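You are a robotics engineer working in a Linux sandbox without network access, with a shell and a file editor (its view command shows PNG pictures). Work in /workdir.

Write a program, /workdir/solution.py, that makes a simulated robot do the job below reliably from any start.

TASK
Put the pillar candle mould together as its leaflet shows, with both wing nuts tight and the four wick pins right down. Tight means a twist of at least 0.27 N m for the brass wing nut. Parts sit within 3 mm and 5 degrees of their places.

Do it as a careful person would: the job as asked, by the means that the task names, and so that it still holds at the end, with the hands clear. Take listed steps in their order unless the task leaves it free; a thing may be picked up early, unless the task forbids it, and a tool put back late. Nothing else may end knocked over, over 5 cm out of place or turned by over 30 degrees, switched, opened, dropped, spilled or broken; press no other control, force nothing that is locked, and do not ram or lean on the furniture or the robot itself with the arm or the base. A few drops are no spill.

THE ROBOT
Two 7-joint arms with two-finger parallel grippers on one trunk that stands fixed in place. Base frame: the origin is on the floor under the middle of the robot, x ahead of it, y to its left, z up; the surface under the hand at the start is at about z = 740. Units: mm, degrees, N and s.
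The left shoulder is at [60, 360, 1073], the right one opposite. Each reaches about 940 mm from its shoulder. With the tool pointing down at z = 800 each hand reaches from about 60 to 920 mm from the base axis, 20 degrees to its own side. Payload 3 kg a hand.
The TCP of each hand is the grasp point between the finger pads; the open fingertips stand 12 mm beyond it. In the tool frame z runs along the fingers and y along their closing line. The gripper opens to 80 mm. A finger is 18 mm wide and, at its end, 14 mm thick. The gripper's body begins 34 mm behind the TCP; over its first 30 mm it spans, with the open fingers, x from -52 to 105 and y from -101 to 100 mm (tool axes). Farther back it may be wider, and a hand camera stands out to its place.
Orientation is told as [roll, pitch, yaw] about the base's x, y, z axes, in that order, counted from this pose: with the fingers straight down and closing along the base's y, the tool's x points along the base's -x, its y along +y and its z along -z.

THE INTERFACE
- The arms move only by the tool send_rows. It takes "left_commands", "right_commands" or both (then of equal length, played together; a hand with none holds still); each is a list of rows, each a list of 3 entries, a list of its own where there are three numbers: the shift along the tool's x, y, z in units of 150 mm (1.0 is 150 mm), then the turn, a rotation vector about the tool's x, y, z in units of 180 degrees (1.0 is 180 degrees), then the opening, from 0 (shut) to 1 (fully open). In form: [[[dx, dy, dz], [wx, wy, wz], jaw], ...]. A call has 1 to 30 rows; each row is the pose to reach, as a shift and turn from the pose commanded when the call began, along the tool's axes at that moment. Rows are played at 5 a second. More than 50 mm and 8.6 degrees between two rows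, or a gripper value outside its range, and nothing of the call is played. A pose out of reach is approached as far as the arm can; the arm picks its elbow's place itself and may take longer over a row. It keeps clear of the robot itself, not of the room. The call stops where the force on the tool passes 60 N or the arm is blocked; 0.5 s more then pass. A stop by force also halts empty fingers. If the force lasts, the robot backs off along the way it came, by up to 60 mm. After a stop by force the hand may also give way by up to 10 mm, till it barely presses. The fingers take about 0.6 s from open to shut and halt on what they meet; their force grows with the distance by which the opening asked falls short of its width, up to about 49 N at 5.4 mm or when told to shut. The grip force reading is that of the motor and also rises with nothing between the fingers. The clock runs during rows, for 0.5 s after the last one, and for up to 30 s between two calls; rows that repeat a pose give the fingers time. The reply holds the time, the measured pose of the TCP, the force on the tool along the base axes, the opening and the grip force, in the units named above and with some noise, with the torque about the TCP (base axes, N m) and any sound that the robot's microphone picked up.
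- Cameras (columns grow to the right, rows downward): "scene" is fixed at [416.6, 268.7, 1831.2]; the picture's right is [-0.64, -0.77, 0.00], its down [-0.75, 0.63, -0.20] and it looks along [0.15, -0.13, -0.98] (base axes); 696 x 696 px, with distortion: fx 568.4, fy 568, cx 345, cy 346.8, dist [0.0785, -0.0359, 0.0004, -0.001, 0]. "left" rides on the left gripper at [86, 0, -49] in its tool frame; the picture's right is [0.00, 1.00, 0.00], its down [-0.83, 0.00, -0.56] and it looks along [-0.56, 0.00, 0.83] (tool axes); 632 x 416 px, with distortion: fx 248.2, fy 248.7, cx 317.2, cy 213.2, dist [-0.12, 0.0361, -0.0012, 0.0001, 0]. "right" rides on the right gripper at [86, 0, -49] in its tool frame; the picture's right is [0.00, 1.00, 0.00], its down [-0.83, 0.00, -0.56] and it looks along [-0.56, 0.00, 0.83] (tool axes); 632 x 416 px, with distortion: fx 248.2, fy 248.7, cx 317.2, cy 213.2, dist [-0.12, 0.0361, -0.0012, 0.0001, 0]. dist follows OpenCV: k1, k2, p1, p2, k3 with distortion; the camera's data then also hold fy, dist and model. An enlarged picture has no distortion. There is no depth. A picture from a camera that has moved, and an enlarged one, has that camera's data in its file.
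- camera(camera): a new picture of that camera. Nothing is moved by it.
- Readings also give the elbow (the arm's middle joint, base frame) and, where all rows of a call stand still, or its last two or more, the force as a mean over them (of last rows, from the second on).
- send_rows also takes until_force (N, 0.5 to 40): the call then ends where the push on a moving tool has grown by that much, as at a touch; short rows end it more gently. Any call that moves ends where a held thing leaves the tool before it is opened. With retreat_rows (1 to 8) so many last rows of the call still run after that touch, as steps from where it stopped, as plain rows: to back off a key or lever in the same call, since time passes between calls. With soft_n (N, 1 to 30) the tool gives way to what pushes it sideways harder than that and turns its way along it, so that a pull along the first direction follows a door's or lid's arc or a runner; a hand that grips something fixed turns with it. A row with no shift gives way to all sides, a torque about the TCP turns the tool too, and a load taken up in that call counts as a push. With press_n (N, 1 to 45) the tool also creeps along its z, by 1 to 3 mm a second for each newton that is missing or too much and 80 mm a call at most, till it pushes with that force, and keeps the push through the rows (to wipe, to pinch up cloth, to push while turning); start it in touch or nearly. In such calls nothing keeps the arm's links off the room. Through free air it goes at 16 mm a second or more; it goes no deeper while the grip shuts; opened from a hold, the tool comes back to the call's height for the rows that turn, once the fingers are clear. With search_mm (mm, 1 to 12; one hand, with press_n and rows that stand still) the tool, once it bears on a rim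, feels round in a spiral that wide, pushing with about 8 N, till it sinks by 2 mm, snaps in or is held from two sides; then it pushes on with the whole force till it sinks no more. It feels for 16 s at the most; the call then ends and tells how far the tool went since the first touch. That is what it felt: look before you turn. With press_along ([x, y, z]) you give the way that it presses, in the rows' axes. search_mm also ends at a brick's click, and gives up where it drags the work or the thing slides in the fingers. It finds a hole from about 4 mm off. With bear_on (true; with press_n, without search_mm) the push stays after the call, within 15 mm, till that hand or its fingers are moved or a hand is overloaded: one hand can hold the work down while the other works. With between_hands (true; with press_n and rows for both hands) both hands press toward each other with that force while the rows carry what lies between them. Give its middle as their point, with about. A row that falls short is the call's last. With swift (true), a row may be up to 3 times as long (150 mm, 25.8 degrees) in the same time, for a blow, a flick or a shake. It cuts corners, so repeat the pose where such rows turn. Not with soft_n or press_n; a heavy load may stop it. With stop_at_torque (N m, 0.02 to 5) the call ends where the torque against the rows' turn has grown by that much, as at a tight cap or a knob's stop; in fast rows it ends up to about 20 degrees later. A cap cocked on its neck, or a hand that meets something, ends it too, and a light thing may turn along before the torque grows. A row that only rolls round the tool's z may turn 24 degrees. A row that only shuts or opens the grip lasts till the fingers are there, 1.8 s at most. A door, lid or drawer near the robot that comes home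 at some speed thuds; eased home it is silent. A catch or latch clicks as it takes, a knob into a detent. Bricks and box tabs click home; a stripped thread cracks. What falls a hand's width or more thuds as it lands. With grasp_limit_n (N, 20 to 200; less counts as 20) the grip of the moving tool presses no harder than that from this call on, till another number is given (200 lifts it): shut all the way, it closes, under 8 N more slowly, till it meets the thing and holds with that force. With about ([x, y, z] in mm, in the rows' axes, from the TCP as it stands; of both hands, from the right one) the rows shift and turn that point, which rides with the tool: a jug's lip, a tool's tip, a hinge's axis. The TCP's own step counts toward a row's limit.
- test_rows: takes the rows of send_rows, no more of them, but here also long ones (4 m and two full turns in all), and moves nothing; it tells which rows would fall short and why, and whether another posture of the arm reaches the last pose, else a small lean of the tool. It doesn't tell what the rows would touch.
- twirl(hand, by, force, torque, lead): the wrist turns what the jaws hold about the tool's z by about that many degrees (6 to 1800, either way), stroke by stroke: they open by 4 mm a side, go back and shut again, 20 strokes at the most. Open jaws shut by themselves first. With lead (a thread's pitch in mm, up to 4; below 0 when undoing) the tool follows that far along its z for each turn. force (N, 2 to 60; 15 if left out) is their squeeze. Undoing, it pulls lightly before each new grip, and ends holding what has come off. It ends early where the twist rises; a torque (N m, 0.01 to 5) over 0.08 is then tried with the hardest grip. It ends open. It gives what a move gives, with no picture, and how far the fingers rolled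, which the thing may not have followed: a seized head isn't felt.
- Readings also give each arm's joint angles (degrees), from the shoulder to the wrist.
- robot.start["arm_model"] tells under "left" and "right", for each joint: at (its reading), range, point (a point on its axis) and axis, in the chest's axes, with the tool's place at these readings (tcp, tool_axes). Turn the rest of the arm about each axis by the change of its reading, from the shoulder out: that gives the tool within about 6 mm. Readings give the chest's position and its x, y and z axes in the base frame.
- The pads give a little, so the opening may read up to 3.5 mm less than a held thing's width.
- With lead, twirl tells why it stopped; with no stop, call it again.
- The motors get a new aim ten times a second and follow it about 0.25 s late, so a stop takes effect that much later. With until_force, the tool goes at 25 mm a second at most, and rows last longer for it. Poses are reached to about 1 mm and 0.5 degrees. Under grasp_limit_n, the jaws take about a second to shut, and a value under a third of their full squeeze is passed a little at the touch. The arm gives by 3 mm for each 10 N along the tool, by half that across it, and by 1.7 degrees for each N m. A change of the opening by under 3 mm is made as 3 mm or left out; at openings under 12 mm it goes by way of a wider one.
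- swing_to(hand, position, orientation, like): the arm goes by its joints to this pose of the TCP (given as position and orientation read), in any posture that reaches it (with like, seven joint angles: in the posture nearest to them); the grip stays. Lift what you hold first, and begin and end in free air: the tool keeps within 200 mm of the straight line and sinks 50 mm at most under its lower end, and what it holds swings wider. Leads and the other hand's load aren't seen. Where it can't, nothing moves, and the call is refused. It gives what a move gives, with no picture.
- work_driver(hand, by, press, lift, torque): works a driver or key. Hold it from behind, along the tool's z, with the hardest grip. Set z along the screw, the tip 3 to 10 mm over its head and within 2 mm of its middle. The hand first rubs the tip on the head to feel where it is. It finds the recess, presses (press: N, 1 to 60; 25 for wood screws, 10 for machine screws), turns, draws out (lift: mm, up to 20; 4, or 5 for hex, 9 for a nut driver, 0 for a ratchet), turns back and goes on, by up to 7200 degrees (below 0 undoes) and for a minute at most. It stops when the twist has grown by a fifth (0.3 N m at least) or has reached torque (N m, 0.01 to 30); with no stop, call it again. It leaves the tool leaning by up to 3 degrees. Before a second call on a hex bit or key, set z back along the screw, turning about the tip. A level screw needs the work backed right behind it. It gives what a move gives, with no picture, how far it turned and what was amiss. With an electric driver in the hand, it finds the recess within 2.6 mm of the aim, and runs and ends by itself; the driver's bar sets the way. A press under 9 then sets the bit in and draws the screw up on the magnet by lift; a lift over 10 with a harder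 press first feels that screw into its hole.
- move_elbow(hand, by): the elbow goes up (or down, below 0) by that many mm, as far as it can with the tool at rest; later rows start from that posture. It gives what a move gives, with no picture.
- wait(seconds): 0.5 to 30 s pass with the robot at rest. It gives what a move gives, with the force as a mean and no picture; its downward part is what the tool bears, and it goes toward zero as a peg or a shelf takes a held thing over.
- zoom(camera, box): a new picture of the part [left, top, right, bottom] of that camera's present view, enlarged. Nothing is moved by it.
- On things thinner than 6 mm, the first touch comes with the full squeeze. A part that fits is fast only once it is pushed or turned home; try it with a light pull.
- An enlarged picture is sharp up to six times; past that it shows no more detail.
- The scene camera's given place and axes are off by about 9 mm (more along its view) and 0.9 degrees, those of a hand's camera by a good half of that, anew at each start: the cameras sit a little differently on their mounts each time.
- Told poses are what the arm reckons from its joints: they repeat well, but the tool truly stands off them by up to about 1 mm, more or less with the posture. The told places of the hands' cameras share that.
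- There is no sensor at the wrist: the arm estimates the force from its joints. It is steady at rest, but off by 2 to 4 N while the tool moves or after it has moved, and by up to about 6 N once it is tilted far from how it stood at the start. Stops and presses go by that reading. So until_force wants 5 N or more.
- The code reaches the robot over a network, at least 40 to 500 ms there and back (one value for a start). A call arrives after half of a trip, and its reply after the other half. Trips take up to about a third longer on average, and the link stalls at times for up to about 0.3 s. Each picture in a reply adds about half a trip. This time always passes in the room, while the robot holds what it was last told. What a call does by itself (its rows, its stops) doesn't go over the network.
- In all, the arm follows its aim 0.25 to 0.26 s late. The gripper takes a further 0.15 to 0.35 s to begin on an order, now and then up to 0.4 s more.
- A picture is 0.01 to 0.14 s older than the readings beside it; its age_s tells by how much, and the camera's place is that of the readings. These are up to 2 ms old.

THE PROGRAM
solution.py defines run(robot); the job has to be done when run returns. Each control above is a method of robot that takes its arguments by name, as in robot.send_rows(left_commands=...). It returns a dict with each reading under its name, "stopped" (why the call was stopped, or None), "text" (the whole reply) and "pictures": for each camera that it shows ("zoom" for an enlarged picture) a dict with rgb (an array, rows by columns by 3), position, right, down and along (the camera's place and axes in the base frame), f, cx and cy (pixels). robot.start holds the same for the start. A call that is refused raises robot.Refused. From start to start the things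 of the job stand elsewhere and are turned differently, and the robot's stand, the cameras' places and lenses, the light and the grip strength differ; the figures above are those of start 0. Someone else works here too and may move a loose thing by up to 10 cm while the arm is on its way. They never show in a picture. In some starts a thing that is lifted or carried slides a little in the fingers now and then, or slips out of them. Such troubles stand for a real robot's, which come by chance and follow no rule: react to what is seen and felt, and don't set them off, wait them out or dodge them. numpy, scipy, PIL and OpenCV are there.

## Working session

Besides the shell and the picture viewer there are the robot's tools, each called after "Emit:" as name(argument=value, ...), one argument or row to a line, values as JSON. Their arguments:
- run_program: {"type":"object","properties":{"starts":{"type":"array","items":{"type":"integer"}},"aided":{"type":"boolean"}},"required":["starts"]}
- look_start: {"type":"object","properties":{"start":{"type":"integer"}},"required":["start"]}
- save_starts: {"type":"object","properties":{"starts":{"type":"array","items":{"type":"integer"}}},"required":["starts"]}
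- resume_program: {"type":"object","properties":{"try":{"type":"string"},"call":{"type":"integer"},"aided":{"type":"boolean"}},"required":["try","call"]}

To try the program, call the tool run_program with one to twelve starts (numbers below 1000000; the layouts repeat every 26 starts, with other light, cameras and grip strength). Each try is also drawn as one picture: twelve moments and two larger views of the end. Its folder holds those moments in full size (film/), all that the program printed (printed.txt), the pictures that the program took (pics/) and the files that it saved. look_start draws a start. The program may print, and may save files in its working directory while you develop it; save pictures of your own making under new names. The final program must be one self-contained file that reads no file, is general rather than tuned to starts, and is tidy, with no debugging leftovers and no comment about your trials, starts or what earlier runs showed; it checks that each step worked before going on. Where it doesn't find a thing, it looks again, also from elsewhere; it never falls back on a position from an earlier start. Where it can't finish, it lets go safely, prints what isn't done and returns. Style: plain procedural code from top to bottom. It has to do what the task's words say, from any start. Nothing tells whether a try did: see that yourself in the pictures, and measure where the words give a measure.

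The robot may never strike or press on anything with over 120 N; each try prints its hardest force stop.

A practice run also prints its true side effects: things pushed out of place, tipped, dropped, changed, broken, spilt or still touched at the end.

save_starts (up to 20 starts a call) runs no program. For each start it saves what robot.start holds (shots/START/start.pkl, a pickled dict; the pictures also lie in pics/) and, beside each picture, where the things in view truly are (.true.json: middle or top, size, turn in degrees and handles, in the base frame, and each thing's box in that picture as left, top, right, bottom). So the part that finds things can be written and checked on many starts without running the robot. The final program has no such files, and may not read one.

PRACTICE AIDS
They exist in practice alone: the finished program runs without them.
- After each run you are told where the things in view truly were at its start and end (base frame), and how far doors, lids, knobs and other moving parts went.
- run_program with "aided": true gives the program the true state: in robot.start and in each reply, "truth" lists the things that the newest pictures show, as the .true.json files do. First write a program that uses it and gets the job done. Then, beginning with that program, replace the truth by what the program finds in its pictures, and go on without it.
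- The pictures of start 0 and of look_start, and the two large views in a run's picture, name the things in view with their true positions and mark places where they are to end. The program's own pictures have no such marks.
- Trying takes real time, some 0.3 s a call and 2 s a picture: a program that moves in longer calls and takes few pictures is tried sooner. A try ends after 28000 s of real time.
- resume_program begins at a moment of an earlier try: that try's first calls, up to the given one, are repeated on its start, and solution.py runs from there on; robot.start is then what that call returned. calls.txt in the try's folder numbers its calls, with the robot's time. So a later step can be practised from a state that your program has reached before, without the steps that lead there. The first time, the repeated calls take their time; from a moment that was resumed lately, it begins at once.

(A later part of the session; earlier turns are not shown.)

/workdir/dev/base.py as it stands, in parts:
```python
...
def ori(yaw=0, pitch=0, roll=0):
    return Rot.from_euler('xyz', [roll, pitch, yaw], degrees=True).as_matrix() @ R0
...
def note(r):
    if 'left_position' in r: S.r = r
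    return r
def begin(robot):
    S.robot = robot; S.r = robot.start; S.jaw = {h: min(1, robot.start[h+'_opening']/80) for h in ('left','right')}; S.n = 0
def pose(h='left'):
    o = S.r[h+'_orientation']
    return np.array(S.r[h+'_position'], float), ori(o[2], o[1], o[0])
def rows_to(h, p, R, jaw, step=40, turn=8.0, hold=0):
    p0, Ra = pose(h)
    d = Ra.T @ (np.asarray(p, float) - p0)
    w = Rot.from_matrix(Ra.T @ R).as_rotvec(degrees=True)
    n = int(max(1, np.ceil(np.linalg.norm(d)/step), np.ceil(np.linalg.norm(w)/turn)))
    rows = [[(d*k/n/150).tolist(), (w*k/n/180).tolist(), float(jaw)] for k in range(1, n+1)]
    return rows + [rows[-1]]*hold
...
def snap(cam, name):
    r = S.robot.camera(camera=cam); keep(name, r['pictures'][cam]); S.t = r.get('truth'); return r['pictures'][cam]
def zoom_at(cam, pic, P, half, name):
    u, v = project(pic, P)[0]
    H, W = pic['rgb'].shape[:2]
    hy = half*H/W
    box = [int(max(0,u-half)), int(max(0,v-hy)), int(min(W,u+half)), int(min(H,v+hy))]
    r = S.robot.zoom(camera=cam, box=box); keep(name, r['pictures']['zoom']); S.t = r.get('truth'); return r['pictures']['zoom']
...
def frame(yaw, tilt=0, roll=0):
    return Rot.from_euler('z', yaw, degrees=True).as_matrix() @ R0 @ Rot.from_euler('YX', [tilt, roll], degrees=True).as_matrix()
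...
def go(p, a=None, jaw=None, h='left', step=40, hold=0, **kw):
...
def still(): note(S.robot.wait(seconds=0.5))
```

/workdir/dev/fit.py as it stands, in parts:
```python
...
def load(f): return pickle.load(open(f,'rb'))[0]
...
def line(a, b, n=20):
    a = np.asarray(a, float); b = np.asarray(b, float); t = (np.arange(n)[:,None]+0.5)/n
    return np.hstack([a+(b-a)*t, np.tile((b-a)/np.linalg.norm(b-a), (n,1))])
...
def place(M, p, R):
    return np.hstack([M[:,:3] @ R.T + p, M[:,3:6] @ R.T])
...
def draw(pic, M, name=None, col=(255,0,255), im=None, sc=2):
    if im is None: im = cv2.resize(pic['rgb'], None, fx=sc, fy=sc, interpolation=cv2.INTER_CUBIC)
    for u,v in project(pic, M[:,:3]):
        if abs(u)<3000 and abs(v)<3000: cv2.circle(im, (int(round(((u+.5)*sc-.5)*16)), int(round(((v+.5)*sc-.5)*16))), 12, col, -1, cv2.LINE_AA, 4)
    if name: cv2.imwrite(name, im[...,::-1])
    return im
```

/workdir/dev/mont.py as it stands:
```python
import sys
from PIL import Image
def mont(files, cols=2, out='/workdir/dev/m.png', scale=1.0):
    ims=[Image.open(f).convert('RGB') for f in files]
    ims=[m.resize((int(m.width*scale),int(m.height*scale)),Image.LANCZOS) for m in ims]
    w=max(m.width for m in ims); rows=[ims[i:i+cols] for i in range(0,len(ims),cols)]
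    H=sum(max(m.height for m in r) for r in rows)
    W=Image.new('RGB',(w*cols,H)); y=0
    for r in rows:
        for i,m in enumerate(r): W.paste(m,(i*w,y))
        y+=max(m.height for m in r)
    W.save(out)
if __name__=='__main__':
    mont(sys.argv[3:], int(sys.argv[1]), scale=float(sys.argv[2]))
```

View /workdir/dev/m.png

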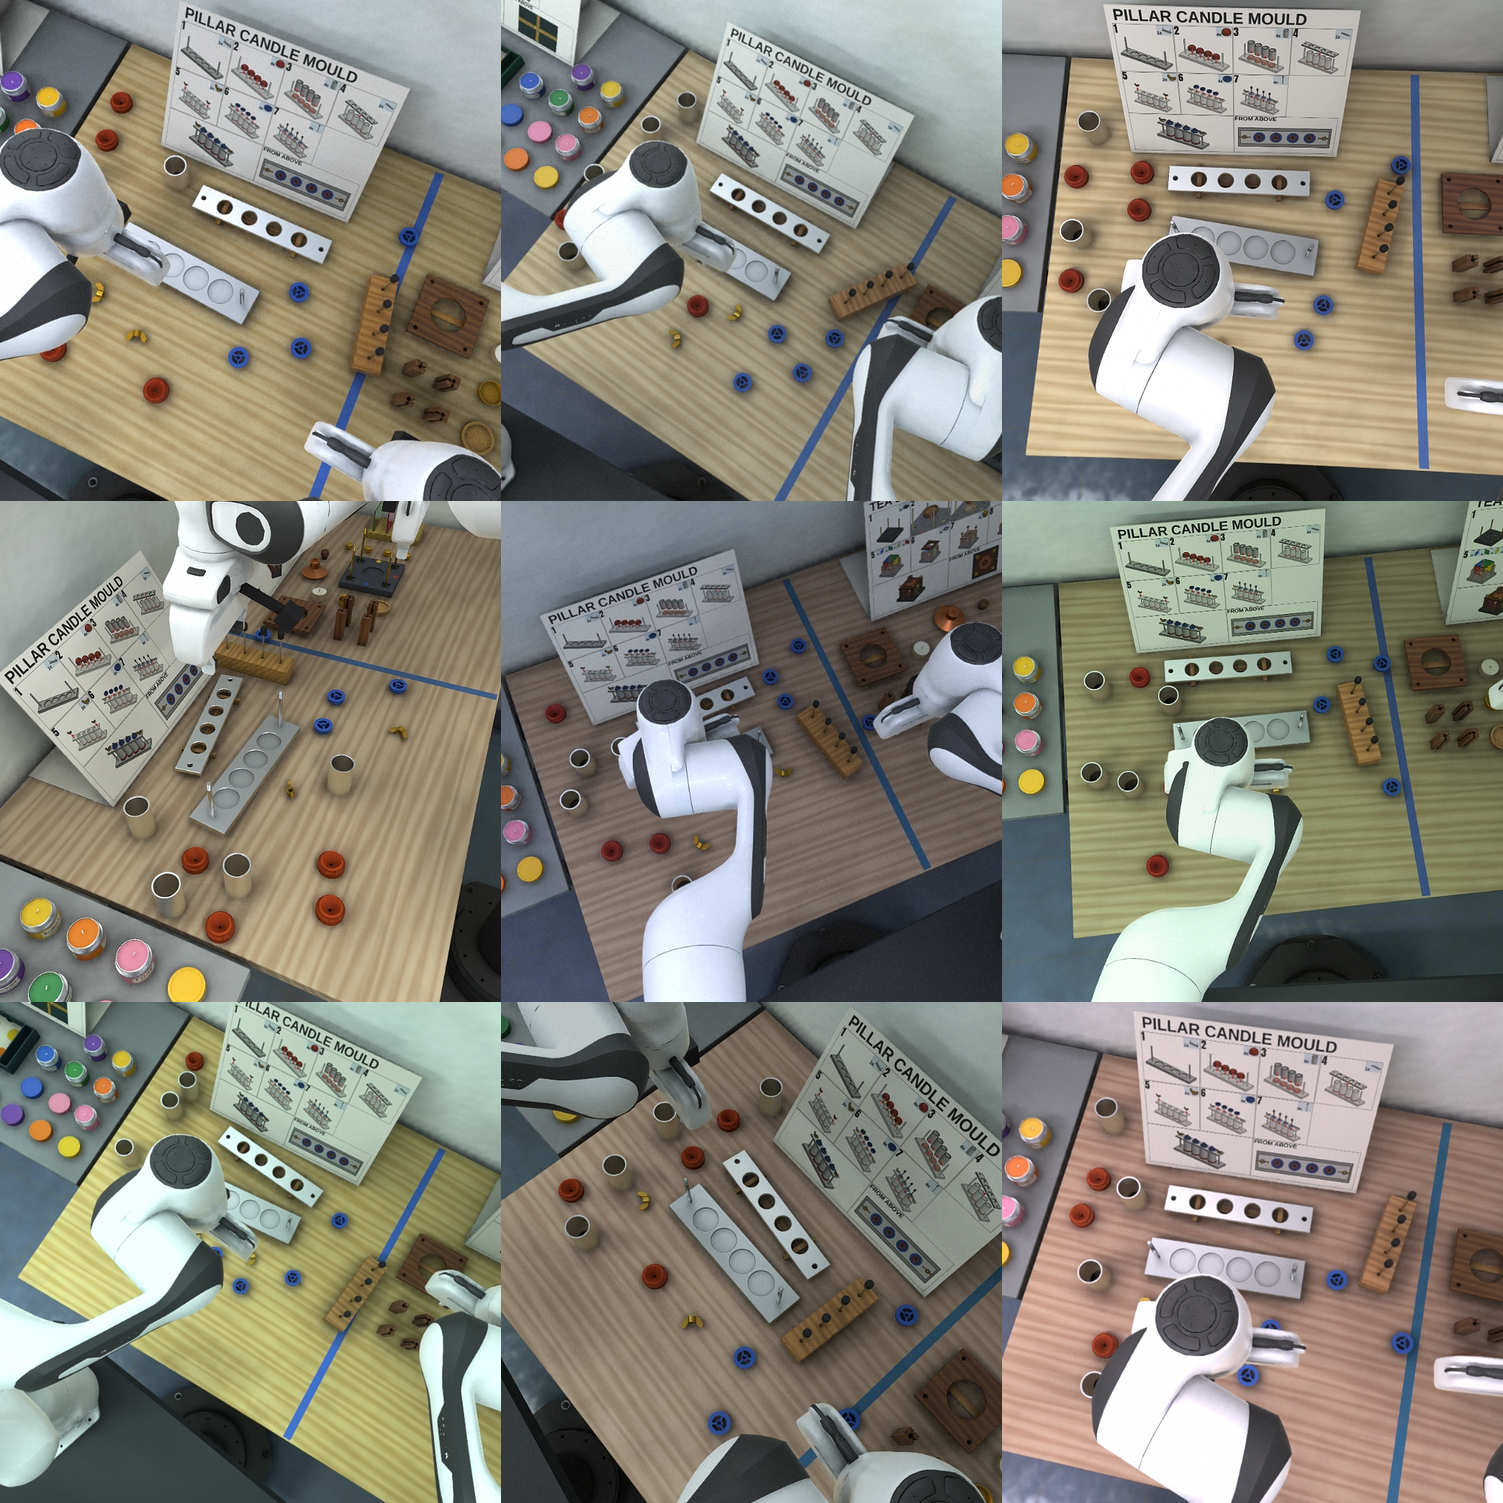

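```bash
cd /workdir; cat dev/base.py > solution.py; cat >> solution.py <<'EOF'
def run(robot):
    begin(robot)
    note(robot.swing_to(hand="right", position=[300,-550,1100], orientation=[0,0,0]))
    note(robot.swing_to(hand="left", position=[600,150,950], orientation=[0,0,0]))
    cp, cR = np.array([600,150,950.]), frame(0)
    def err(tag):
        p,R = pose(); print(tag, (p-cp).round(1), Rot.from_matrix(R@cR.T).as_rotvec(degrees=True).round(1), end=' | ')
    err('swing'); still(); err(''); print()
    for d,y in [((60,0,0),0),((0,0,-40),0),((1,0,0),0),((0,1,0),0),((-.5,0,0),0),((0,-.5,0),0),((0,0,-10),0),((0,0,-10),0),((0,0,20),-40),((-100,100,0),-40),((0,0,-30),0)]:
        n=int(max(1,np.ceil(np.linalg.norm(d)/40),np.ceil(abs(y)/8)))
        rows=[[(cR.T@np.array(d)*k/n/150).tolist(),[0,0,-y*k/n/180],1.0] for k in range(1,n+1)]
        note(robot.send_rows(left_commands=rows)); cp=cp+d; cR=Rot.from_euler('z',y,degrees=True).as_matrix()@cR
        err(str(d)); still(); err(''); note(robot.wait(seconds=2)); err(''); print()
    go([700,380,1000],(-180,30))
    for tilt in (20,30,40,50):
      for z in (765,850):
        lo,hi=800,960
        for it in range(7):
            m=(lo+hi)/2
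            row=rows_to('left',[60+m,360,z],frame(-180,tilt),1,step=4000,turn=400)
            r=robot.test_rows(left_commands=row)
            if it==0 and tilt==20: print({k:v for k,v in r.items() if k not in('pictures','truth')})
            bad='short' in r['text'] and 'no row' not in r['text'].lower() and 'none' not in r['text'].lower()
            if bad: hi=m
            else: lo=m
        print(tilt,z,lo)
    go([550,100,1000],(0,0))
    go([480,-150,1040],(90,-56),h='right'); still()
    p = snap('right','s0'); zoom_at('right', p, [530,100,1060], 130, 'sz0')
    go([550,100,1000],(-270+180,0)); go([550,100,1000],(-180,0),jaw=0); still()
    p = snap('right','s1'); zoom_at('right', p, [550,100,1060], 130, 'sz1')
    go([550,100,1000],(90,0),jaw=40); still()
    p = snap('right','s2'); zoom_at('right', p, [550,100,1060], 130, 'sz2'); snap('left','j40')
EOF
```

```text
(no output)
```

Emit:
run_program(
  starts=[0],
)

```text
start 0: the program ran to its end; ended at 110 s after 110 calls; force stops 0; side effects: none; picture: runs/007_start0/film.png
truly, at the start (base frame, mm): mould stand middle [670.0, 136.0, 796.0], turned -99.0 degrees; red tip plug middle [702.0, 510.0, 751.0], turned -131.0 degrees; mould tube middle [612.0, 506.0, 775.0], turned 60.0 degrees; blue pin guide middle [836.0, -110.0, 747.0], turned 60.0 degrees; wick pin middle [545.0, -138.0, 803.0], turned -65.0 degrees; red tip plug middle [764.0, 389.0, 751.0], turned 11.0 degrees; mould tube middle [509.0, 323.0, 775.0], turned 128.0 degrees; blue pin guide middle [551.0, 118.0, 747.0], turned 159.0 degrees; wick pin middle [583.0, -120.0, 803.0], turned -65.0 degrees; red tip plug middle [680.0, 358.0, 751.0], turned 70.0 degrees; mould tube middle [398.0, 386.0, 775.0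], turned -179.0 degrees; blue pin guide middle [461.0, 66.0, 747.0], turned -54.0 degrees; wick pin middle [623.0, -100.0, 803.0], turned -65.0 degrees; red tip plug middle [842.0, 418.0, 751.0], turned -108.0 degrees; mould tube middle [907.0, 491.0, 775.0], turned 88.0 degrees; blue pin guide middle [586.0, 221.0, 747.0], turned 168.0 degrees
truly, at the end (base frame, mm): mould stand middle [670.0, 136.0, 796.0], turned -99.0 degrees; red tip plug middle [702.0, 510.0, 751.0], turned -131.0 degrees; mould tube middle [612.0, 506.0, 775.0], turned 60.0 degrees; blue pin guide middle [836.0, -110.0, 747.0], turned 60.0 degrees; wick pin middle [545.0, -138.0, 803.0], turned -65.0 degrees; red tip plug middle [764.0, 389.0, 751.0], turned 11.0 degrees; mould tube middle [509.0, 323.0, 775.0], turned 128.0 degrees; blue pin guide middle [551.0, 118.0, 747.0], turned 159.0 degrees; wick pin middle [583.0, -120.0, 803.0], turned -65.0 degrees; red tip plug middle [680.0, 358.0, 751.0], turned 70.0 degrees; mould tube middle [398.0, 386.0, 775.0], turned -179.0 degrees; blue pin guide middle [461.0, 66.0, 747.0], turned -54.0 degrees; wick pin middle [623.0, -100.0, 803.0], turned -65.0 degrees; red tip plug middle [842.0, 418.0, 751.0], turned -108.0 degrees; mould tube middle [907.0, 491.0, 775.0], turned 88.0 degrees; blue pin guide middle [586.0, 221.0, 747.0], turned 168.0 degrees
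swing [0.  0.3 0.1] [ 0.  -0.1  0.2] |  [0.1 0.3 0.1] [0.  0.  0.2] | 
(60, 0, 0) [ 0.3 -0.1  0.5] [-0.   0.1  0.2] |  [ 0.  -0.2  0.1] [0.  0.  0.2] |  [ 0.  -0.1  0. ] [0.  0.  0.2] | 
(0, 0, -40) [-0.2 -0.2  0.1] [0.  0.  0.2] |  [-0.3 -0.1  0.1] [0.  0.  0.2] |  [-0.4 -0.1  0.1] [0.  0.  0.2] | 
(1, 0, 0) [0.3 0.2 0.3] [0.  0.  0.2] |  [0.3 0.2 0.2] [0.  0.  0.2] |  [0.3 0.2 0.2] [0.  0.  0.2] | 
(0, 1, 0) [ 0.1  0.3 -0.1] [0.  0.  0.2] |  [0.1 0.3 0. ] [0.  0.  0.2] |  [0.1 0.3 0. ] [0.  0.  0.2] | 
(-0.5, 0, 0) [-0.3 -0.5  0.1] [0.  0.  0.2] |  [-0.2 -0.5  0.2] [0.  0.  0.2] |  [-0.2 -0.5  0.2] [0.  0.  0.2] | 
(0, -0.5, 0) [-0.2  0.   0.2] [0.  0.  0.2] |  [-0.2  0.   0.2] [0.  0.  0.2] |  [-0.2  0.   0.2] [0.  0.  0.2] | 
(0, 0, -10) [-0.3  0.   0.3] [0.  0.  0.2] |  [-0.4  0.  -0.1] [0.  0.  0.2] |  [-0.3  0.1 -0.1] [0.  0.  0.2] | 
(0, 0, -10) [0.  0.1 0. ] [0.  0.  0.2] |  [ 0.   0.1 -0.1] [0.  0.  0.2] |  [ 0.   0.1 -0.1] [0.  0.  0.2] | 
(0, 0, 20) [0.  0.  0.3] [ 0.2 -0.1 -0.2] |  [-0.2  0.  -0.1] [ 0.2 -0.1  0. ] |  [-0.2  0.  -0.1] [ 0.2 -0.1  0. ] | 
(-100, 100, 0) [-0.6 -0.4  0.1] [ 0.1 -0.1 -0.3] |  [-0.5 -0.3  0.2] [0.2 0.  0. ] |  [-0.5 -0.3  0.1] [0.2 0.  0. ] | 
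(0, 0, -30) [-0.1 -0.5  0.2] [ 0.1  0.  -0.1] |  [-0.1  0.1  0.5] [-0.1 -0.   0. ] |  [-0.1  0.1  0.5] [-0.1 -0.   0. ] | 
{'stopped': None, 'text': 'left hand would fall short: row 1 (row 1: the arm is stretched; short by 23.0 mm and 1.0 degrees; no clear posture reaches the last pose from here)', 'left hand would fall short': 'row 1 (row 1: the arm is stretched; short by 23.0 mm and 1.0 degrees; no clear posture reaches the last pose from here)'}
20 765 860.0
{'stopped': None, 'text': 'left hand would fall short: row 1 (row 1: the arm is stretched; short by 9.0 mm and 0.0 degrees; no clear posture reaches the last pose from here)', 'left hand would fall short': 'row 1 (row 1: the arm is stretched; short by 9.0 mm and 0.0 degrees; no clear posture reaches the last pose from here)'}
20 850 873.75
30 765 880.0
30 850 896.25
40 765 892.5
40 850 912.5
50 765 895.0
50 850 918.75
```

```bash
cd /workdir/dev; cat > hand.py <<'EOF'
from fit import *
D='../runs/007_start0/'
def box(x0,x1,y0,y1,z0,z1):
    L=[]
    for y in (y0,y1):
        for z in (z0,z1): L.append(line((x0,y,z),(x1,y,z),max(3,int((x1-x0)/2))))
    for x in (x0,x1):
        for z in (z0,z1): L.append(line((x,y0,z),(x,y1,z),max(3,int((y1-y0)/2))))
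        for y in (y0,y1): L.append(line((x,y,z0),(x,y,z1),max(3,int((z1-z0)/2))))
    return np.vstack(L)
for k in range(3):
    pic,r=pickle.load(open(D+f'sz{k}.pkl','rb')); o=r['left_orientation']; R=ori(o[2],o[1],o[0]); p=np.array(r['left_position']); w=r['left_opening']/2
    im=draw(pic,place(np.vstack([box(-9,9,w,w+14,-6,12),box(-9,9,-w-14,-w,-6,12)]),p,R),sc=1.2,col=(0,255,0))
    draw(pic,place(box(-52,-25,-20,20,-70,-40),p,R),im=im,sc=1.2,col=(255,0,0))
    draw(pic,place(box(72,105,-16,16,-75,-42),p,R),im=im,sc=1.2,col=(0,255,255))
    draw(pic,place(box(-22,22,-101,101,-100,-34),p,R),f'h{k}.png',im=im,sc=1.2)
EOF
python3 hand.py; python3 mont.py 2 1 h0.png h1.png h2.png ../runs/007_start0/j40.png
```

```text
(no output)
```

View /workdir/dev/m.png

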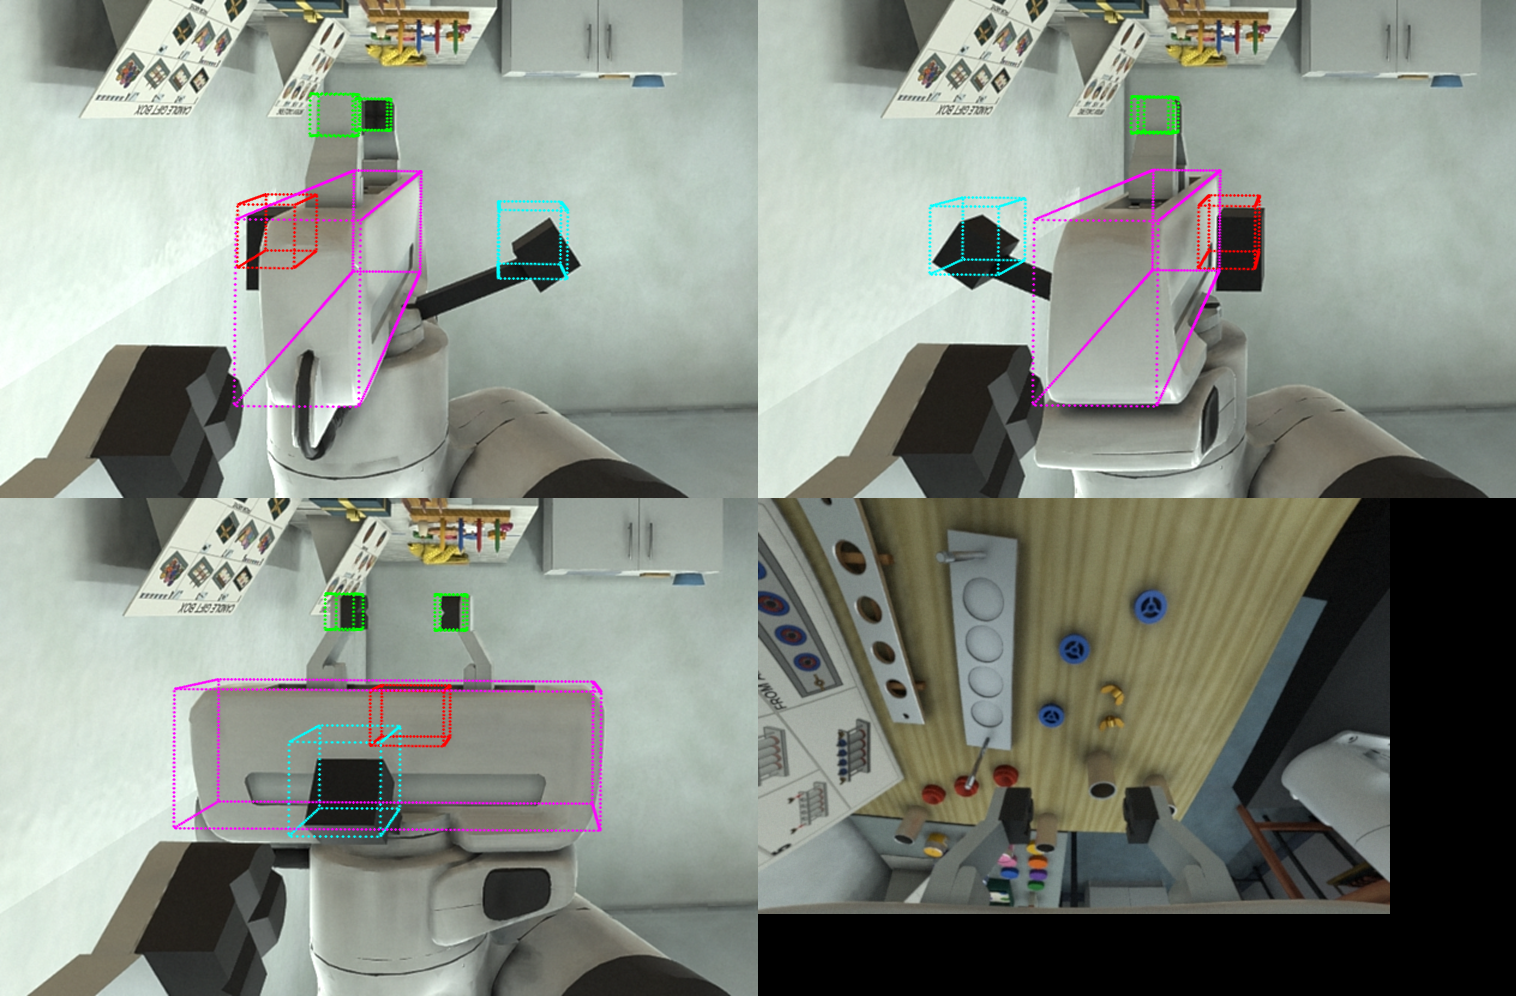

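```bash
cd /workdir/dev; df -h /workdir | tail -1
cat > p1_core.py <<'EOF'
"""Puts the pillar candle mould together: plugs, tubes, top plate, wing nuts, pin guides, wick pins.

Lengths are in mm and angles in degrees. A pose is a pair (position, rotation matrix) in the base
frame. The tool's attitude is (yaw, tilt, roll): a positive tilt lifts the hand's camera.
"""
from types import SimpleNamespace

import cv2
import numpy as np
from scipy.optimize import least_squares
from scipy.spatial.transform import Rotation

S = SimpleNamespace()  # what is known of the robot and the table

UP = np.array([0.0, 0.0, 1.0])
SHOULDER = {"left": np.array([60.0, 360.0, 1073.0]), "right": np.array([60.0, -360.0, 1073.0])}
SIDE = {"left": 1, "right": -1}

SEATS = (-81.0, -27.0, 27.0, 81.0)  # along the stand, from its middle
RODS = (-128.0, 128.0)
STAND_TOP, SEAT_FLOOR, ROD_TOP = 14.0, 11.0, 113.0  # above the table
PLUG_FLANGE, TUBE_HEIGHT, PLATE_THICK = 13.0, 70.0, 8.0
PLATE_TOP = SEAT_FLOOR + PLUG_FLANGE + TUBE_HEIGHT + PLATE_THICK
PLATE_ON_REST = 20.0
PIN_LENGTH, PIN_IN_HOLDER = 116.0, 5.0
THREAD_PITCH = 1.25


# ---------------------------------------------------------------- geometry

def vec(*values):
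    return np.array(values, float)


def turn(axes, angles):
    return Rotation.from_euler(axes, angles, degrees=True).as_matrix()


def wrap(angle, period=360):
    return (angle + period / 2) % period - period / 2


def heading(direction):
    return np.degrees(np.arctan2(direction[1], direction[0]))


def length(v):
    return np.linalg.norm(v, axis=-1)


def frame(attitude):
    return turn("z", attitude[0]) @ np.diag([-1.0, 1.0, -1.0]) @ turn("YX", attitude[1:])


def carry(pose, points):
    return np.asarray(points, float) @ pose[1].T + pose[0]


def chain(first, second):
    return carry(first, second[0]), first[1] @ second[1]


def inverse(pose):
    return -pose[0] @ pose[1], pose[1].T


def upright(position, yaw=0.0):
    return np.array(position, float), turn("z", yaw)


def lean(pose):
    return np.degrees(np.arccos(np.clip(pose[1][2, 2], -1, 1)))


def ring(radius, z, x=0.0):
    a = np.radians(np.arange(0, 360, 6))
    return np.column_stack([x + radius * np.cos(a), radius * np.sin(a), np.full(len(a), z)])


def drum(radius, low, high, x=0.0):
    return np.vstack([ring(radius, low, x), ring(radius, high, x)])


def block(xs, ys, zs):
    return np.array([(x, y, z) for x in xs for y in ys for z in zs], float)


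def wing(side):
    rim = [(7.0, 1.5), (14.0, 4.5), (20.5, 14.5), (18.0, 21.0), (14.0, 20.0), (7.0, 11.0)]
    return np.array([(side * x, y, z) for x, z in rim for y in (-1.8, 1.8)])


# Each shape is (convex solids, convex marks on its top), with the origin under its middle.
SHAPES = {
    "plug": ([drum(23, 1, 13), np.vstack([drum(18.7, 13, 19.5), ring(16.4, 22)])], [ring(16.2, 22)]),
    "tube": ([drum(21.8, 0, 70)], [ring(21.8, 70), ring(19.1, 69.2)]),
    "guide": ([drum(19, 6, 15), drum(14.5, 1, 6)], [ring(19, 15), ring(11.9, 14.4), ring(5.9, 15)]),
    "pin": ([drum(7, 98, 116), drum(2, 3, 98)], []),
    "nut": ([drum(7.5, 0, 11), wing(1), wing(-1)], []),
    "plate": ([], [block((-142, 142), (-26, 26), (PLATE_THICK,))]
              + [ring(15.5, PLATE_THICK, x) for x in SEATS]),
    "stand": ([], [block((-147.8, 147.8), (-36.8, 36.8), (STAND_TOP,))]
              + [ring(3, ROD_TOP, x) for x in RODS] + [ring(24.5, STAND_TOP, x) for x in SEATS]),
}


# ---------------------------------------------------------------- moving the arms

def reading(hand, name):
    return np.array(S.reply[hand + "_" + name], float)


def tool_pose(hand):
    return reading(hand, "position"), turn("xyz", reading(hand, "orientation")) @ frame((0, 0, 0))


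def bearing(hand, position):
    return heading(position - SHOULDER[hand])


def tool_attitude(hand):
    """The measured attitude, with the yaw unwrapped as the wrist joint has it."""
    position, axes = tool_pose(hand)
    rough = bearing(hand, position) + SIDE[hand] * reading(hand, "joint angles")[6]
    yaw = rough + wrap(heading(axes[:, 1]) - 90 - rough)
    tilt, roll, rest = Rotation.from_matrix(frame((yaw, 0, 0)).T @ axes).as_euler("YXZ", degrees=True)
    return vec(yaw - rest, tilt, roll)


def resync(hand):
    S.at[hand], S.att[hand] = reading(hand, "position"), tool_attitude(hand)


def send(hand, rows, **options):
    S.reply = S.robot.send_rows(**{hand + "_commands": rows}, **options)
    return S.reply["stopped"]


def row(shift, rotation, opening):
    return [(np.asarray(shift) / 150).tolist(), (np.asarray(rotation) / 180).tolist(), float(opening) / 80]


def move(hand, position=None, attitude=None, step=45.0, rest=1, **options):
    """Goes straight to a pose. Returns why the arm stopped early, or None."""
    goal = S.at[hand] if position is None else np.array(position, float)
    end = S.att[hand] if attitude is None else np.array(attitude, float)
    while True:
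        start, begin = S.at[hand], S.att[hand]
        axes = frame(begin)
        count = int(max(1, np.ceil(length(goal - start) / step), np.ceil(length(end - begin) / 8)))
        rows = []
        for k in range(1, min(count, 20) + 1):
            S.at[hand], S.att[hand] = start + (goal - start) * k / count, begin + (end - begin) * k / count
            rotation = Rotation.from_matrix(axes.T @ frame(S.att[hand])).as_rotvec(degrees=True)
            rows.append(row((S.at[hand] - start) @ axes, rotation, S.jaw[hand]))
        stopped = send(hand, rows + rows[-1:] * rest, **options)
        off, askew = reading(hand, "position") - S.at[hand], tool_attitude(hand) - S.att[hand]
        if stopped or length(off) > 2.5 or length(askew) > 1.5:
            resync(hand)
        else:
            S.at[hand], S.att[hand] = S.at[hand] + 0.4 * off, S.att[hand] + 0.4 * askew
        if not stopped and length(off) > 12:
            stopped = "fell short"
        if stopped or count <= 20:
            return stopped


def set_jaws(hand, opening, **options):
    S.jaw[hand] = opening
    send(hand, [row((0, 0, 0), (0, 0, 0), opening)] * 3, **options)
    return float(reading(hand, "opening"))


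def pause(seconds=0.5):
    S.reply = S.robot.wait(seconds=seconds)


# ---------------------------------------------------------------- pictures

def camera_pose(picture):
    axes = np.column_stack([picture["right"], picture["down"], picture["along"]])
    return np.array(picture["position"], float), Rotation.from_matrix(axes).as_matrix()


def nudged(pose, change):
    return chain(pose, (change[:3], Rotation.from_rotvec(change[3:], degrees=True).as_matrix()))


def project(view, points, eye=None):
    x, y, z = carry(inverse(eye or view.eye), np.atleast_2d(points)).T
    x, y = x / np.maximum(z, 5), y / np.maximum(z, 5)
    k1, k2, p1, p2, k3 = view.lens.get("dist", np.zeros(5))
    r2 = np.minimum(x * x + y * y, 9)
    gain = 1 + r2 * (k1 + r2 * (k2 + r2 * k3))
    u = x * gain + 2 * p1 * x * y + p2 * (r2 + 2 * x * x)
    v = y * gain + 2 * p2 * x * y + p1 * (r2 + 2 * y * y)
    lens = view.lens
    return np.column_stack([lens["f"] * u + lens["cx"], lens.get("fy", lens["f"]) * v + lens["cy"]])


def fingers(opening):
    pieces = [block((-22, 22), np.linspace(-100, 100, 9), (-34, -60))]
    for side in (-1, 1):
        def across(*offsets):
            return [side * (opening / 2 + offset) for offset in offsets]
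        pieces.append(block((-10, 10), across(-1, 15), (-7, 13)))
        pieces.append(np.vstack([block((-10, 10), across(6, 15), (-6,)), block((-12, 12), across(4, 27), (-25, -35))]))
    return pieces


def cover(view, pieces, grow):
    """The mask of the pixels that these convex pieces cover, grown by some pixels."""
    mask = np.zeros(view.rgb.shape[:2], np.uint8)
    for piece in pieces:
        cv2.fillConvexPoly(mask, cv2.convexHull(np.int32(project(view, piece).clip(-5000, 5000).round())), 1)
    kernel = np.ones((2 * abs(grow) + 1,) * 2, np.uint8)
    return (cv2.dilate if grow > 0 else cv2.erode)(mask, kernel) > 0


def look(hand, points=None, margin=0.0):
    """A picture from a hand's camera, enlarged to the points and a margin round them if given."""
    if points is None:
        picture = S.robot.camera(camera=hand)["pictures"][hand]
    else:
        eye = nudged(chain(tool_pose(hand), S.mount[hand]), S.mount_error[hand])
        pixels = project(SimpleNamespace(eye=eye, lens=S.lens[hand]), points)
        size = vec(*S.lens[hand]["rgb"].shape[1::-1])
        border = margin * S.lens[hand]["f"] / length(np.atleast_2d(points) - eye[0]).min()
        low, high = (pixels.min(0) - border).clip(0, size), (pixels.max(0) + border).clip(0, size)
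        half = size / 2 * np.clip(((high - low) / size).max(), 0.2, 0.98)
        middle = ((low + high) / 2).clip(half, size - half)
        box = [int(round(v)) for v in np.r_[middle - half, middle + half]]
        picture = S.robot.zoom(camera=hand, box=box)["pictures"]["zoom"]
    told = camera_pose(picture)
    view = SimpleNamespace(hand=hand, lens=picture, rgb=picture["rgb"], told=told,
                           eye=nudged(told, S.mount_error[hand]), tool=chain(told, inverse(S.mount[hand])))
    view.tone = np.log(cv2.GaussianBlur(view.rgb.astype(np.float32), (0, 0), 1.0) + 12)
    own = [carry(view.tool, piece) for piece in fingers(reading(hand, "opening"))]
    view.hidden = cover(view, own, int(picture["f"] / (90 if hand in S.calibrated else 25)))
    return view


def aim(hand, target, distance, attitude):
    """Where the tool has to be for its camera to face the target from that distance."""
    eye, axes = S.mount[hand]
    return target - frame(attitude) @ (eye + distance * (axes[:, 2] - 0.1 * axes[:, 1]))


def begin(robot):
    S.robot, S.reply, S.table = robot, robot.start, 740.0
    S.at, S.att, S.jaw, S.lens, S.mount, S.mount_error, S.calibrated = {}, {}, {}, {}, {}, {}, set()
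    for hand in SIDE:
        resync(hand)
        S.jaw[hand] = 80.0
        S.lens[hand] = robot.start["pictures"][hand]
        S.mount[hand] = chain(inverse(tool_pose(hand)), camera_pose(S.lens[hand]))
        S.mount_error[hand] = np.zeros(6)
EOF
cat > x_survey.py <<'EOF'


import pickle
def dump(name, view):
    d = dict(vars(view)); d.pop('tone'); d['lens'] = {k: v for k, v in d['lens'].items()}
    pickle.dump(d, open(name + '.pkl', 'wb'))
def run(robot):
    begin(robot)
    move('right', (380, -520, 1100), (0, 0, 0))
    for k, (p, a) in enumerate([((560, 150, 1100), (0, 15, 0)), ((540, 380, 1080), (0, 15, 0)), ((750, 380, 1080), (0, 10, 0)), ((700, 30, 1080), (-20, 10, 0)), ((540, -40, 1080), (-10, 15, 0))]):
        st = move('left', p, a)
        if st: print(k, st)
        dump(f'o{k}', look('left'))
    for k, (p, a) in enumerate([((600, 150, 980), (0, 0, 0)), ((650, 230, 980), (-90, 10, 0)), ((700, 150, 1000), (-180, 20, 0))]):
        st = move('left', p, a)
        if st: print(k, st)
        dump(f'c{k}', look('left'))
EOF
cat p1_core.py x_survey.py > ../solution.py
```

```text
/dev/vda        252G  1.6G   80G   2% /
```

Emit:
run_program(
  starts=[26,10,12,14,3,6],
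)

```text
start 26: the program ran to its end; ended at 23 s after 17 calls; force stops 0; side effects: none; picture: runs/008_start26/film.png
truly, at the start (base frame, mm): mould stand middle [670.0, 136.0, 796.0], turned -99.0 degrees; red tip plug middle [702.0, 510.0, 751.0], turned -131.0 degrees; mould tube middle [613.0, 506.0, 775.0], turned 60.0 degrees; blue pin guide middle [836.0, -110.0, 747.0], turned 60.0 degrees; wick pin middle [545.0, -138.0, 803.0], turned -65.0 degrees; red tip plug middle [764.0, 389.0, 751.0], turned 11.0 degrees; mould tube middle [509.0, 323.0, 775.0], turned 128.0 degrees; blue pin guide middle [551.0, 118.0, 747.0], turned 159.0 degrees; wick pin middle [583.0, -120.0, 803.0], turned -65.0 degrees; red tip plug middle [680.0, 358.0, 751.0], turned 70.0 degrees; mould tube middle [398.0, 386.0, 775.0], turned -179.0 degrees; blue pin guide middle [461.0, 66.0, 747.0], turned -54.0 degrees; wick pin middle [622.0, -100.0, 803.0], turned -65.0 degrees; red tip plug middle [842.0, 418.0, 751.0], turned -108.0 degrees; mould tube middle [907.0, 491.0, 775.0], turned 88.0 degrees; blue pin guide middle [586.0, 221.0, 747.0], turned 168.0 degrees
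truly, at the end (base frame, mm): mould stand middle [670.0, 136.0, 796.0], turned -99.0 degrees; red tip plug middle [702.0, 510.0, 751.0], turned -131.0 degrees; mould tube middle [613.0, 506.0, 775.0], turned 60.0 degrees; blue pin guide middle [836.0, -110.0, 747.0], turned 60.0 degrees; wick pin middle [545.0, -138.0, 803.0], turned -65.0 degrees; red tip plug middle [764.0, 389.0, 751.0], turned 11.0 degrees; mould tube middle [509.0, 323.0, 775.0], turned 128.0 degrees; blue pin guide middle [551.0, 118.0, 747.0], turned 159.0 degrees; wick pin middle [583.0, -120.0, 803.0], turned -65.0 degrees; red tip plug middle [680.0, 358.0, 751.0], turned 70.0 degrees; mould tube middle [398.0, 386.0, 775.0], turned -179.0 degrees; blue pin guide middle [461.0, 66.0, 747.0], turned -54.0 degrees; wick pin middle [622.0, -100.0, 803.0], turned -65.0 degrees; red tip plug middle [842.0, 418.0, 751.0], turned -108.0 degrees; mould tube middle [907.0, 491.0, 775.0], turned 88.0 degrees; blue pin guide middle [586.0, 221.0, 747.0], turned 168.0 degrees

start 10: the program ran to its end; ended at 24 s after 17 calls; force stops 0; side effects: none; picture: runs/008_start10/film.png
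truly, at the start (base frame, mm): mould stand middle [667.0, 142.0, 803.0], turned -90.0 degrees; red tip plug middle [549.0, 311.0, 758.0], turned -131.0 degrees; mould tube middle [705.0, 446.0, 782.0], turned 160.0 degrees; blue pin guide middle [735.0, -87.0, 754.0], turned 2.0 degrees; wick pin middle [536.0, -147.0, 811.0], turned -79.0 degrees; red tip plug middle [578.0, 412.0, 758.0], turned 27.0 degrees; mould tube middle [435.0, 301.0, 782.0], turned -25.0 degrees; blue pin guide middle [603.0, -244.0, 754.0], turned 172.0 degrees; wick pin middle [577.0, -138.0, 811.0], turned -79.0 degrees; red tip plug middle [497.0, 125.0, 758.0], turned 90.0 degrees; mould tube middle [771.0, 304.0, 782.0], turned 103.0 degrees; blue pin guide middle [852.0, -180.0, 754.0], turned -167.0 degrees; wick pin middle [620.0, -128.0, 811.0], turned -79.0 degrees; red tip plug middle [934.0, 414.0, 758.0], turned 86.0 degrees; mould tube middle [784.0, 395.0, 782.0], turned 54.0 degrees; blue pin guide middle [807.0, -82.0, 754.0], turned 6.0 degrees
truly, at the end (base frame, mm): mould stand middle [667.0, 142.0, 803.0], turned -90.0 degrees; red tip plug middle [549.0, 311.0, 758.0], turned -131.0 degrees; mould tube middle [705.0, 446.0, 782.0], turned 160.0 degrees; blue pin guide middle [735.0, -87.0, 754.0], turned 2.0 degrees; wick pin middle [536.0, -147.0, 811.0], turned -79.0 degrees; red tip plug middle [578.0, 412.0, 758.0], turned 27.0 degrees; mould tube middle [435.0, 301.0, 782.0], turned -25.0 degrees; blue pin guide middle [603.0, -244.0, 754.0], turned 172.0 degrees; wick pin middle [577.0, -138.0, 811.0], turned -79.0 degrees; red tip plug middle [497.0, 125.0, 758.0], turned 90.0 degrees; mould tube middle [771.0, 304.0, 782.0], turned 103.0 degrees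; blue pin guide middle [852.0, -180.0, 754.0], turned -167.0 degrees; wick pin middle [620.0, -128.0, 811.0], turned -79.0 degrees; red tip plug middle [934.0, 414.0, 758.0], turned 86.0 degrees; mould tube middle [784.0, 395.0, 782.0], turned 54.0 degrees; blue pin guide middle [807.0, -82.0, 754.0], turned 6.0 degrees

start 12: the program ran to its end; ended at 25 s after 17 calls; force stops 0; side effects: none; picture: runs/008_start12/film.png
truly, at the start (base frame, mm): mould stand middle [644.0, 312.0, 801.0], turned -79.0 degrees; red tip plug middle [639.0, 528.0, 756.0], turned -21.0 degrees; mould tube middle [580.0, 603.0, 780.0], turned -174.0 degrees; blue pin guide middle [511.0, 286.0, 752.0], turned -76.0 degrees; wick pin middle [566.0, -34.0, 809.0], turned -89.0 degrees; red tip plug middle [451.0, 551.0, 756.0], turned -95.0 degrees; mould tube middle [444.0, 406.0, 780.0], turned -123.0 degrees; blue pin guide middle [576.0, 104.0, 752.0], turned -125.0 degrees; wick pin middle [608.0, -33.0, 809.0], turned -89.0 degrees; red tip plug middle [880.0, 636.0, 756.0], turned -85.0 degrees; mould tube middle [738.0, 591.0, 780.0], turned 76.0 degrees; blue pin guide middle [487.0, 191.0, 752.0], turned -92.0 degrees; wick pin middle [652.0, -31.0, 809.0], turned -89.0 degrees; red tip plug middle [544.0, 509.0, 756.0], turned 159.0 degrees; mould tube middle [805.0, 591.0, 780.0], turned -81.0 degrees; blue pin guide middle [757.0, 96.0, 752.0], turned 37.0 degrees
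truly, at the end (base frame, mm): mould stand middle [644.0, 312.0, 801.0], turned -79.0 degrees; red tip plug middle [639.0, 528.0, 756.0], turned -21.0 degrees; mould tube middle [580.0, 603.0, 780.0], turned -174.0 degrees; blue pin guide middle [511.0, 286.0, 752.0], turned -76.0 degrees; wick pin middle [566.0, -34.0, 809.0], turned -89.0 degrees; red tip plug middle [451.0, 551.0, 756.0], turned -95.0 degrees; mould tube middle [444.0, 406.0, 780.0], turned -123.0 degrees; blue pin guide middle [576.0, 104.0, 752.0], turned -125.0 degrees; wick pin middle [608.0, -33.0, 809.0], turned -89.0 degrees; red tip plug middle [880.0, 636.0, 756.0], turned -85.0 degrees; mould tube middle [738.0, 591.0, 780.0], turned 76.0 degrees; blue pin guide middle [487.0, 191.0, 752.0], turned -92.0 degrees; wick pin middle [652.0, -31.0, 809.0], turned -89.0 degrees; red tip plug middle [544.0, 509.0, 756.0], turned 159.0 degrees; mould tube middle [805.0, 591.0, 780.0], turned -81.0 degrees; blue pin guide middle [757.0, 96.0, 752.0], turned 37.0 degrees

start 14: the program ran to its end; ended at 22 s after 17 calls; force stops 0; side effects: none; picture: runs/008_start14/film.png
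truly, at the start (base frame, mm): mould stand middle [672.0, 190.0, 788.0], turned -94.0 degrees; red tip plug middle [497.0, 286.0, 742.0], turned 43.0 degrees; mould tube middle [628.0, 424.0, 766.0], turned 104.0 degrees; blue pin guide middle [563.0, 93.0, 739.0], turned 162.0 degrees; wick pin middle [682.0, -93.0, 795.0], turned -105.0 degrees; red tip plug middle [507.0, 391.0, 742.0], turned -120.0 degrees; mould tube middle [793.0, 380.0, 766.0], turned -137.0 degrees; blue pin guide middle [479.0, 127.0, 739.0], turned 19.0 degrees; wick pin middle [722.0, -104.0, 795.0], turned -105.0 degrees; red tip plug middle [750.0, 478.0, 742.0], turned -14.0 degrees; mould tube middle [951.0, 448.0, 766.0], turned -178.0 degrees; blue pin guide middle [669.0, -21.0, 739.0], turned -135.0 degrees; wick pin middle [765.0, -114.0, 795.0], turned -105.0 degrees; red tip plug middle [828.0, 458.0, 742.0], turned 112.0 degrees; mould tube middle [436.0, 382.0, 766.0], turned 92.0 degrees; blue pin guide middle [564.0, -145.0, 739.0], turned 122.0 degrees
truly, at the end (base frame, mm): mould stand middle [672.0, 190.0, 788.0], turned -94.0 degrees; red tip plug middle [497.0, 286.0, 742.0], turned 43.0 degrees; mould tube middle [628.0, 424.0, 766.0], turned 104.0 degrees; blue pin guide middle [563.0, 93.0, 739.0], turned 162.0 degrees; wick pin middle [682.0, -93.0, 795.0], turned -105.0 degrees; red tip plug middle [507.0, 391.0, 742.0], turned -120.0 degrees; mould tube middle [793.0, 380.0, 766.0], turned -137.0 degrees; blue pin guide middle [479.0, 127.0, 739.0], turned 19.0 degrees; wick pin middle [722.0, -104.0, 795.0], turned -105.0 degrees; red tip plug middle [750.0, 478.0, 742.0], turned -14.0 degrees; mould tube middle [951.0, 448.0, 766.0], turned -178.0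 degrees; blue pin guide middle [669.0, -21.0, 739.0], turned -135.0 degrees; wick pin middle [765.0, -114.0, 795.0], turned -105.0 degrees; red tip plug middle [828.0, 458.0, 742.0], turned 112.0 degrees; mould tube middle [436.0, 382.0, 766.0], turned 92.0 degrees; blue pin guide middle [564.0, -145.0, 739.0], turned 122.0 degrees

start 3: the program ran to its end; ended at 23 s after 17 calls; force stops 0; side effects: none; picture: runs/008_start3/film.png
truly, at the start (base frame, mm): mould stand middle [685.0, 178.0, 787.0], turned -97.0 degrees; red tip plug middle [763.0, 380.0, 741.0], turned 102.0 degrees; mould tube middle [485.0, 147.0, 765.0], turned -155.0 degrees; blue pin guide middle [754.0, -84.0, 738.0], turned -154.0 degrees; wick pin middle [562.0, -181.0, 794.0], turned -94.0 degrees; red tip plug middle [468.0, 290.0, 741.0], turned 174.0 degrees; mould tube middle [660.0, 439.0, 765.0], turned -86.0 degrees; blue pin guide middle [482.0, 70.0, 738.0], turned -29.0 degrees; wick pin middle [604.0, -184.0, 794.0], turned -93.0 degrees; red tip plug middle [551.0, 358.0, 741.0], turned 141.0 degrees; mould tube middle [802.0, 445.0, 765.0], turned 3.0 degrees; blue pin guide middle [587.0, 110.0, 738.0], turned 22.0 degrees; wick pin middle [648.0, -185.0, 794.0], turned -94.0 degrees; red tip plug middle [784.0, 290.0, 741.0], turned -94.0 degrees; mould tube middle [923.0, 385.0, 765.0], turned 46.0 degrees; blue pin guide middle [493.0, 1.0, 738.0], turned 56.0 degrees
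truly, at the end (base frame, mm): mould stand middle [685.0, 178.0, 787.0], turned -97.0 degrees; red tip plug middle [763.0, 380.0, 741.0], turned 102.0 degrees; mould tube middle [485.0, 147.0, 765.0], turned -155.0 degrees; blue pin guide middle [754.0, -84.0, 738.0], turned -154.0 degrees; wick pin middle [562.0, -181.0, 794.0], turned -94.0 degrees; red tip plug middle [468.0, 290.0, 741.0], turned 174.0 degrees; mould tube middle [660.0, 439.0, 765.0], turned -86.0 degrees; blue pin guide middle [482.0, 70.0, 738.0], turned -29.0 degrees; wick pin middle [604.0, -184.0, 794.0], turned -93.0 degrees; red tip plug middle [551.0, 358.0, 741.0], turned 141.0 degrees; mould tube middle [802.0, 445.0, 765.0], turned 3.0 degrees; blue pin guide middle [587.0, 110.0, 738.0], turned 22.0 degrees; wick pin middle [648.0, -185.0, 794.0], turned -94.0 degrees; red tip plug middle [784.0, 290.0, 741.0], turned -94.0 degrees; mould tube middle [923.0, 385.0, 765.0], turned 46.0 degrees; blue pin guide middle [493.0, 1.0, 738.0], turned 56.0 degrees

start 6: the program ran to its end; ended at 29 s after 17 calls; force stops 0; side effects: none; picture: runs/008_start6/film.png
truly, at the start (base frame, mm): mould stand middle [615.0, 132.0, 788.0], turned -90.0 degrees; red tip plug middle [401.0, 61.0, 743.0], turned -107.0 degrees; mould tube middle [530.0, 408.0, 767.0], turned -115.0 degrees; blue pin guide middle [596.0, -133.0, 739.0], turned 17.0 degrees; wick pin middle [638.0, -249.0, 795.0], turned -76.0 degrees; red tip plug middle [873.0, 443.0, 743.0], turned -149.0 degrees; mould tube middle [684.0, 399.0, 767.0], turned -13.0 degrees; blue pin guide middle [524.0, -40.0, 739.0], turned 115.0 degrees; wick pin middle [678.0, -239.0, 795.0], turned -76.0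 degrees; red tip plug middle [373.0, 266.0, 743.0], turned -47.0 degrees; mould tube middle [781.0, 246.0, 767.0], turned -35.0 degrees; blue pin guide middle [689.0, -81.0, 739.0], turned 78.0 degrees; wick pin middle [721.0, -226.0, 795.0], turned -76.0 degrees; red tip plug middle [783.0, 420.0, 743.0], turned -122.0 degrees; mould tube middle [478.0, 310.0, 767.0], turned -161.0 degrees; blue pin guide middle [897.0, -219.0, 739.0], turned -131.0 degrees
truly, at the end (base frame, mm): mould stand middle [615.0, 132.0, 788.0], turned -90.0 degrees; red tip plug middle [401.0, 61.0, 743.0], turned -107.0 degrees; mould tube middle [530.0, 408.0, 767.0], turned -115.0 degrees; blue pin guide middle [596.0, -133.0, 739.0], turned 17.0 degrees; wick pin middle [638.0, -249.0, 795.0], turned -76.0 degrees; red tip plug middle [873.0, 443.0, 743.0], turned -149.0 degrees; mould tube middle [684.0, 399.0, 767.0], turned -13.0 degrees; blue pin guide middle [524.0, -40.0, 739.0], turned 115.0 degrees; wick pin middle [678.0, -239.0, 795.0], turned -76.0 degrees; red tip plug middle [373.0, 266.0, 743.0], turned -47.0 degrees; mould tube middle [781.0, 246.0, 767.0], turned -35.0 degrees; blue pin guide middle [689.0, -81.0, 739.0], turned 78.0 degrees; wick pin middle [721.0, -226.0, 795.0], turned -76.0 degrees; red tip plug middle [783.0, 420.0, 743.0], turned -122.0 degrees; mould tube middle [478.0, 310.0, 767.0], turned -161.0 degrees; blue pin guide middle [897.0, -219.0, 739.0], turned -131.0 degrees
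```

```bash
cd /workdir/dev; cat ../runs/008_start*/printed.txt; python3 mont.py 3 0.8 ../runs/008_start26/pics/00[3579]_left.png ../runs/008_start26/pics/011_left.png ../runs/008_start26/pics/013_left.png ../runs/008_start12/pics/00[579]_left.png ../runs/008_start10/pics/00[579]_left.png
```

```text
Traceback (most recent call last):
  File "/workdir/dev/mont.py", line 14, in <module>
    mont(sys.argv[3:], int(sys.argv[1]), scale=float(sys.argv[2]))
    ~~~~^^^^^^^^^^^^^^^^^^^^^^^^^^^^^^^^^^^^^^^^^^^^^^^^^^^^^^^^^^
  File "/workdir/dev/mont.py", line 4, in mont
    ims=[Image.open(f).convert('RGB') for f in files]
         ~~~~~~~~~~^^^
FileNotFoundError: [Errno 2] No such file or directory: '../runs/008_start26/pics/011_left.png'
```

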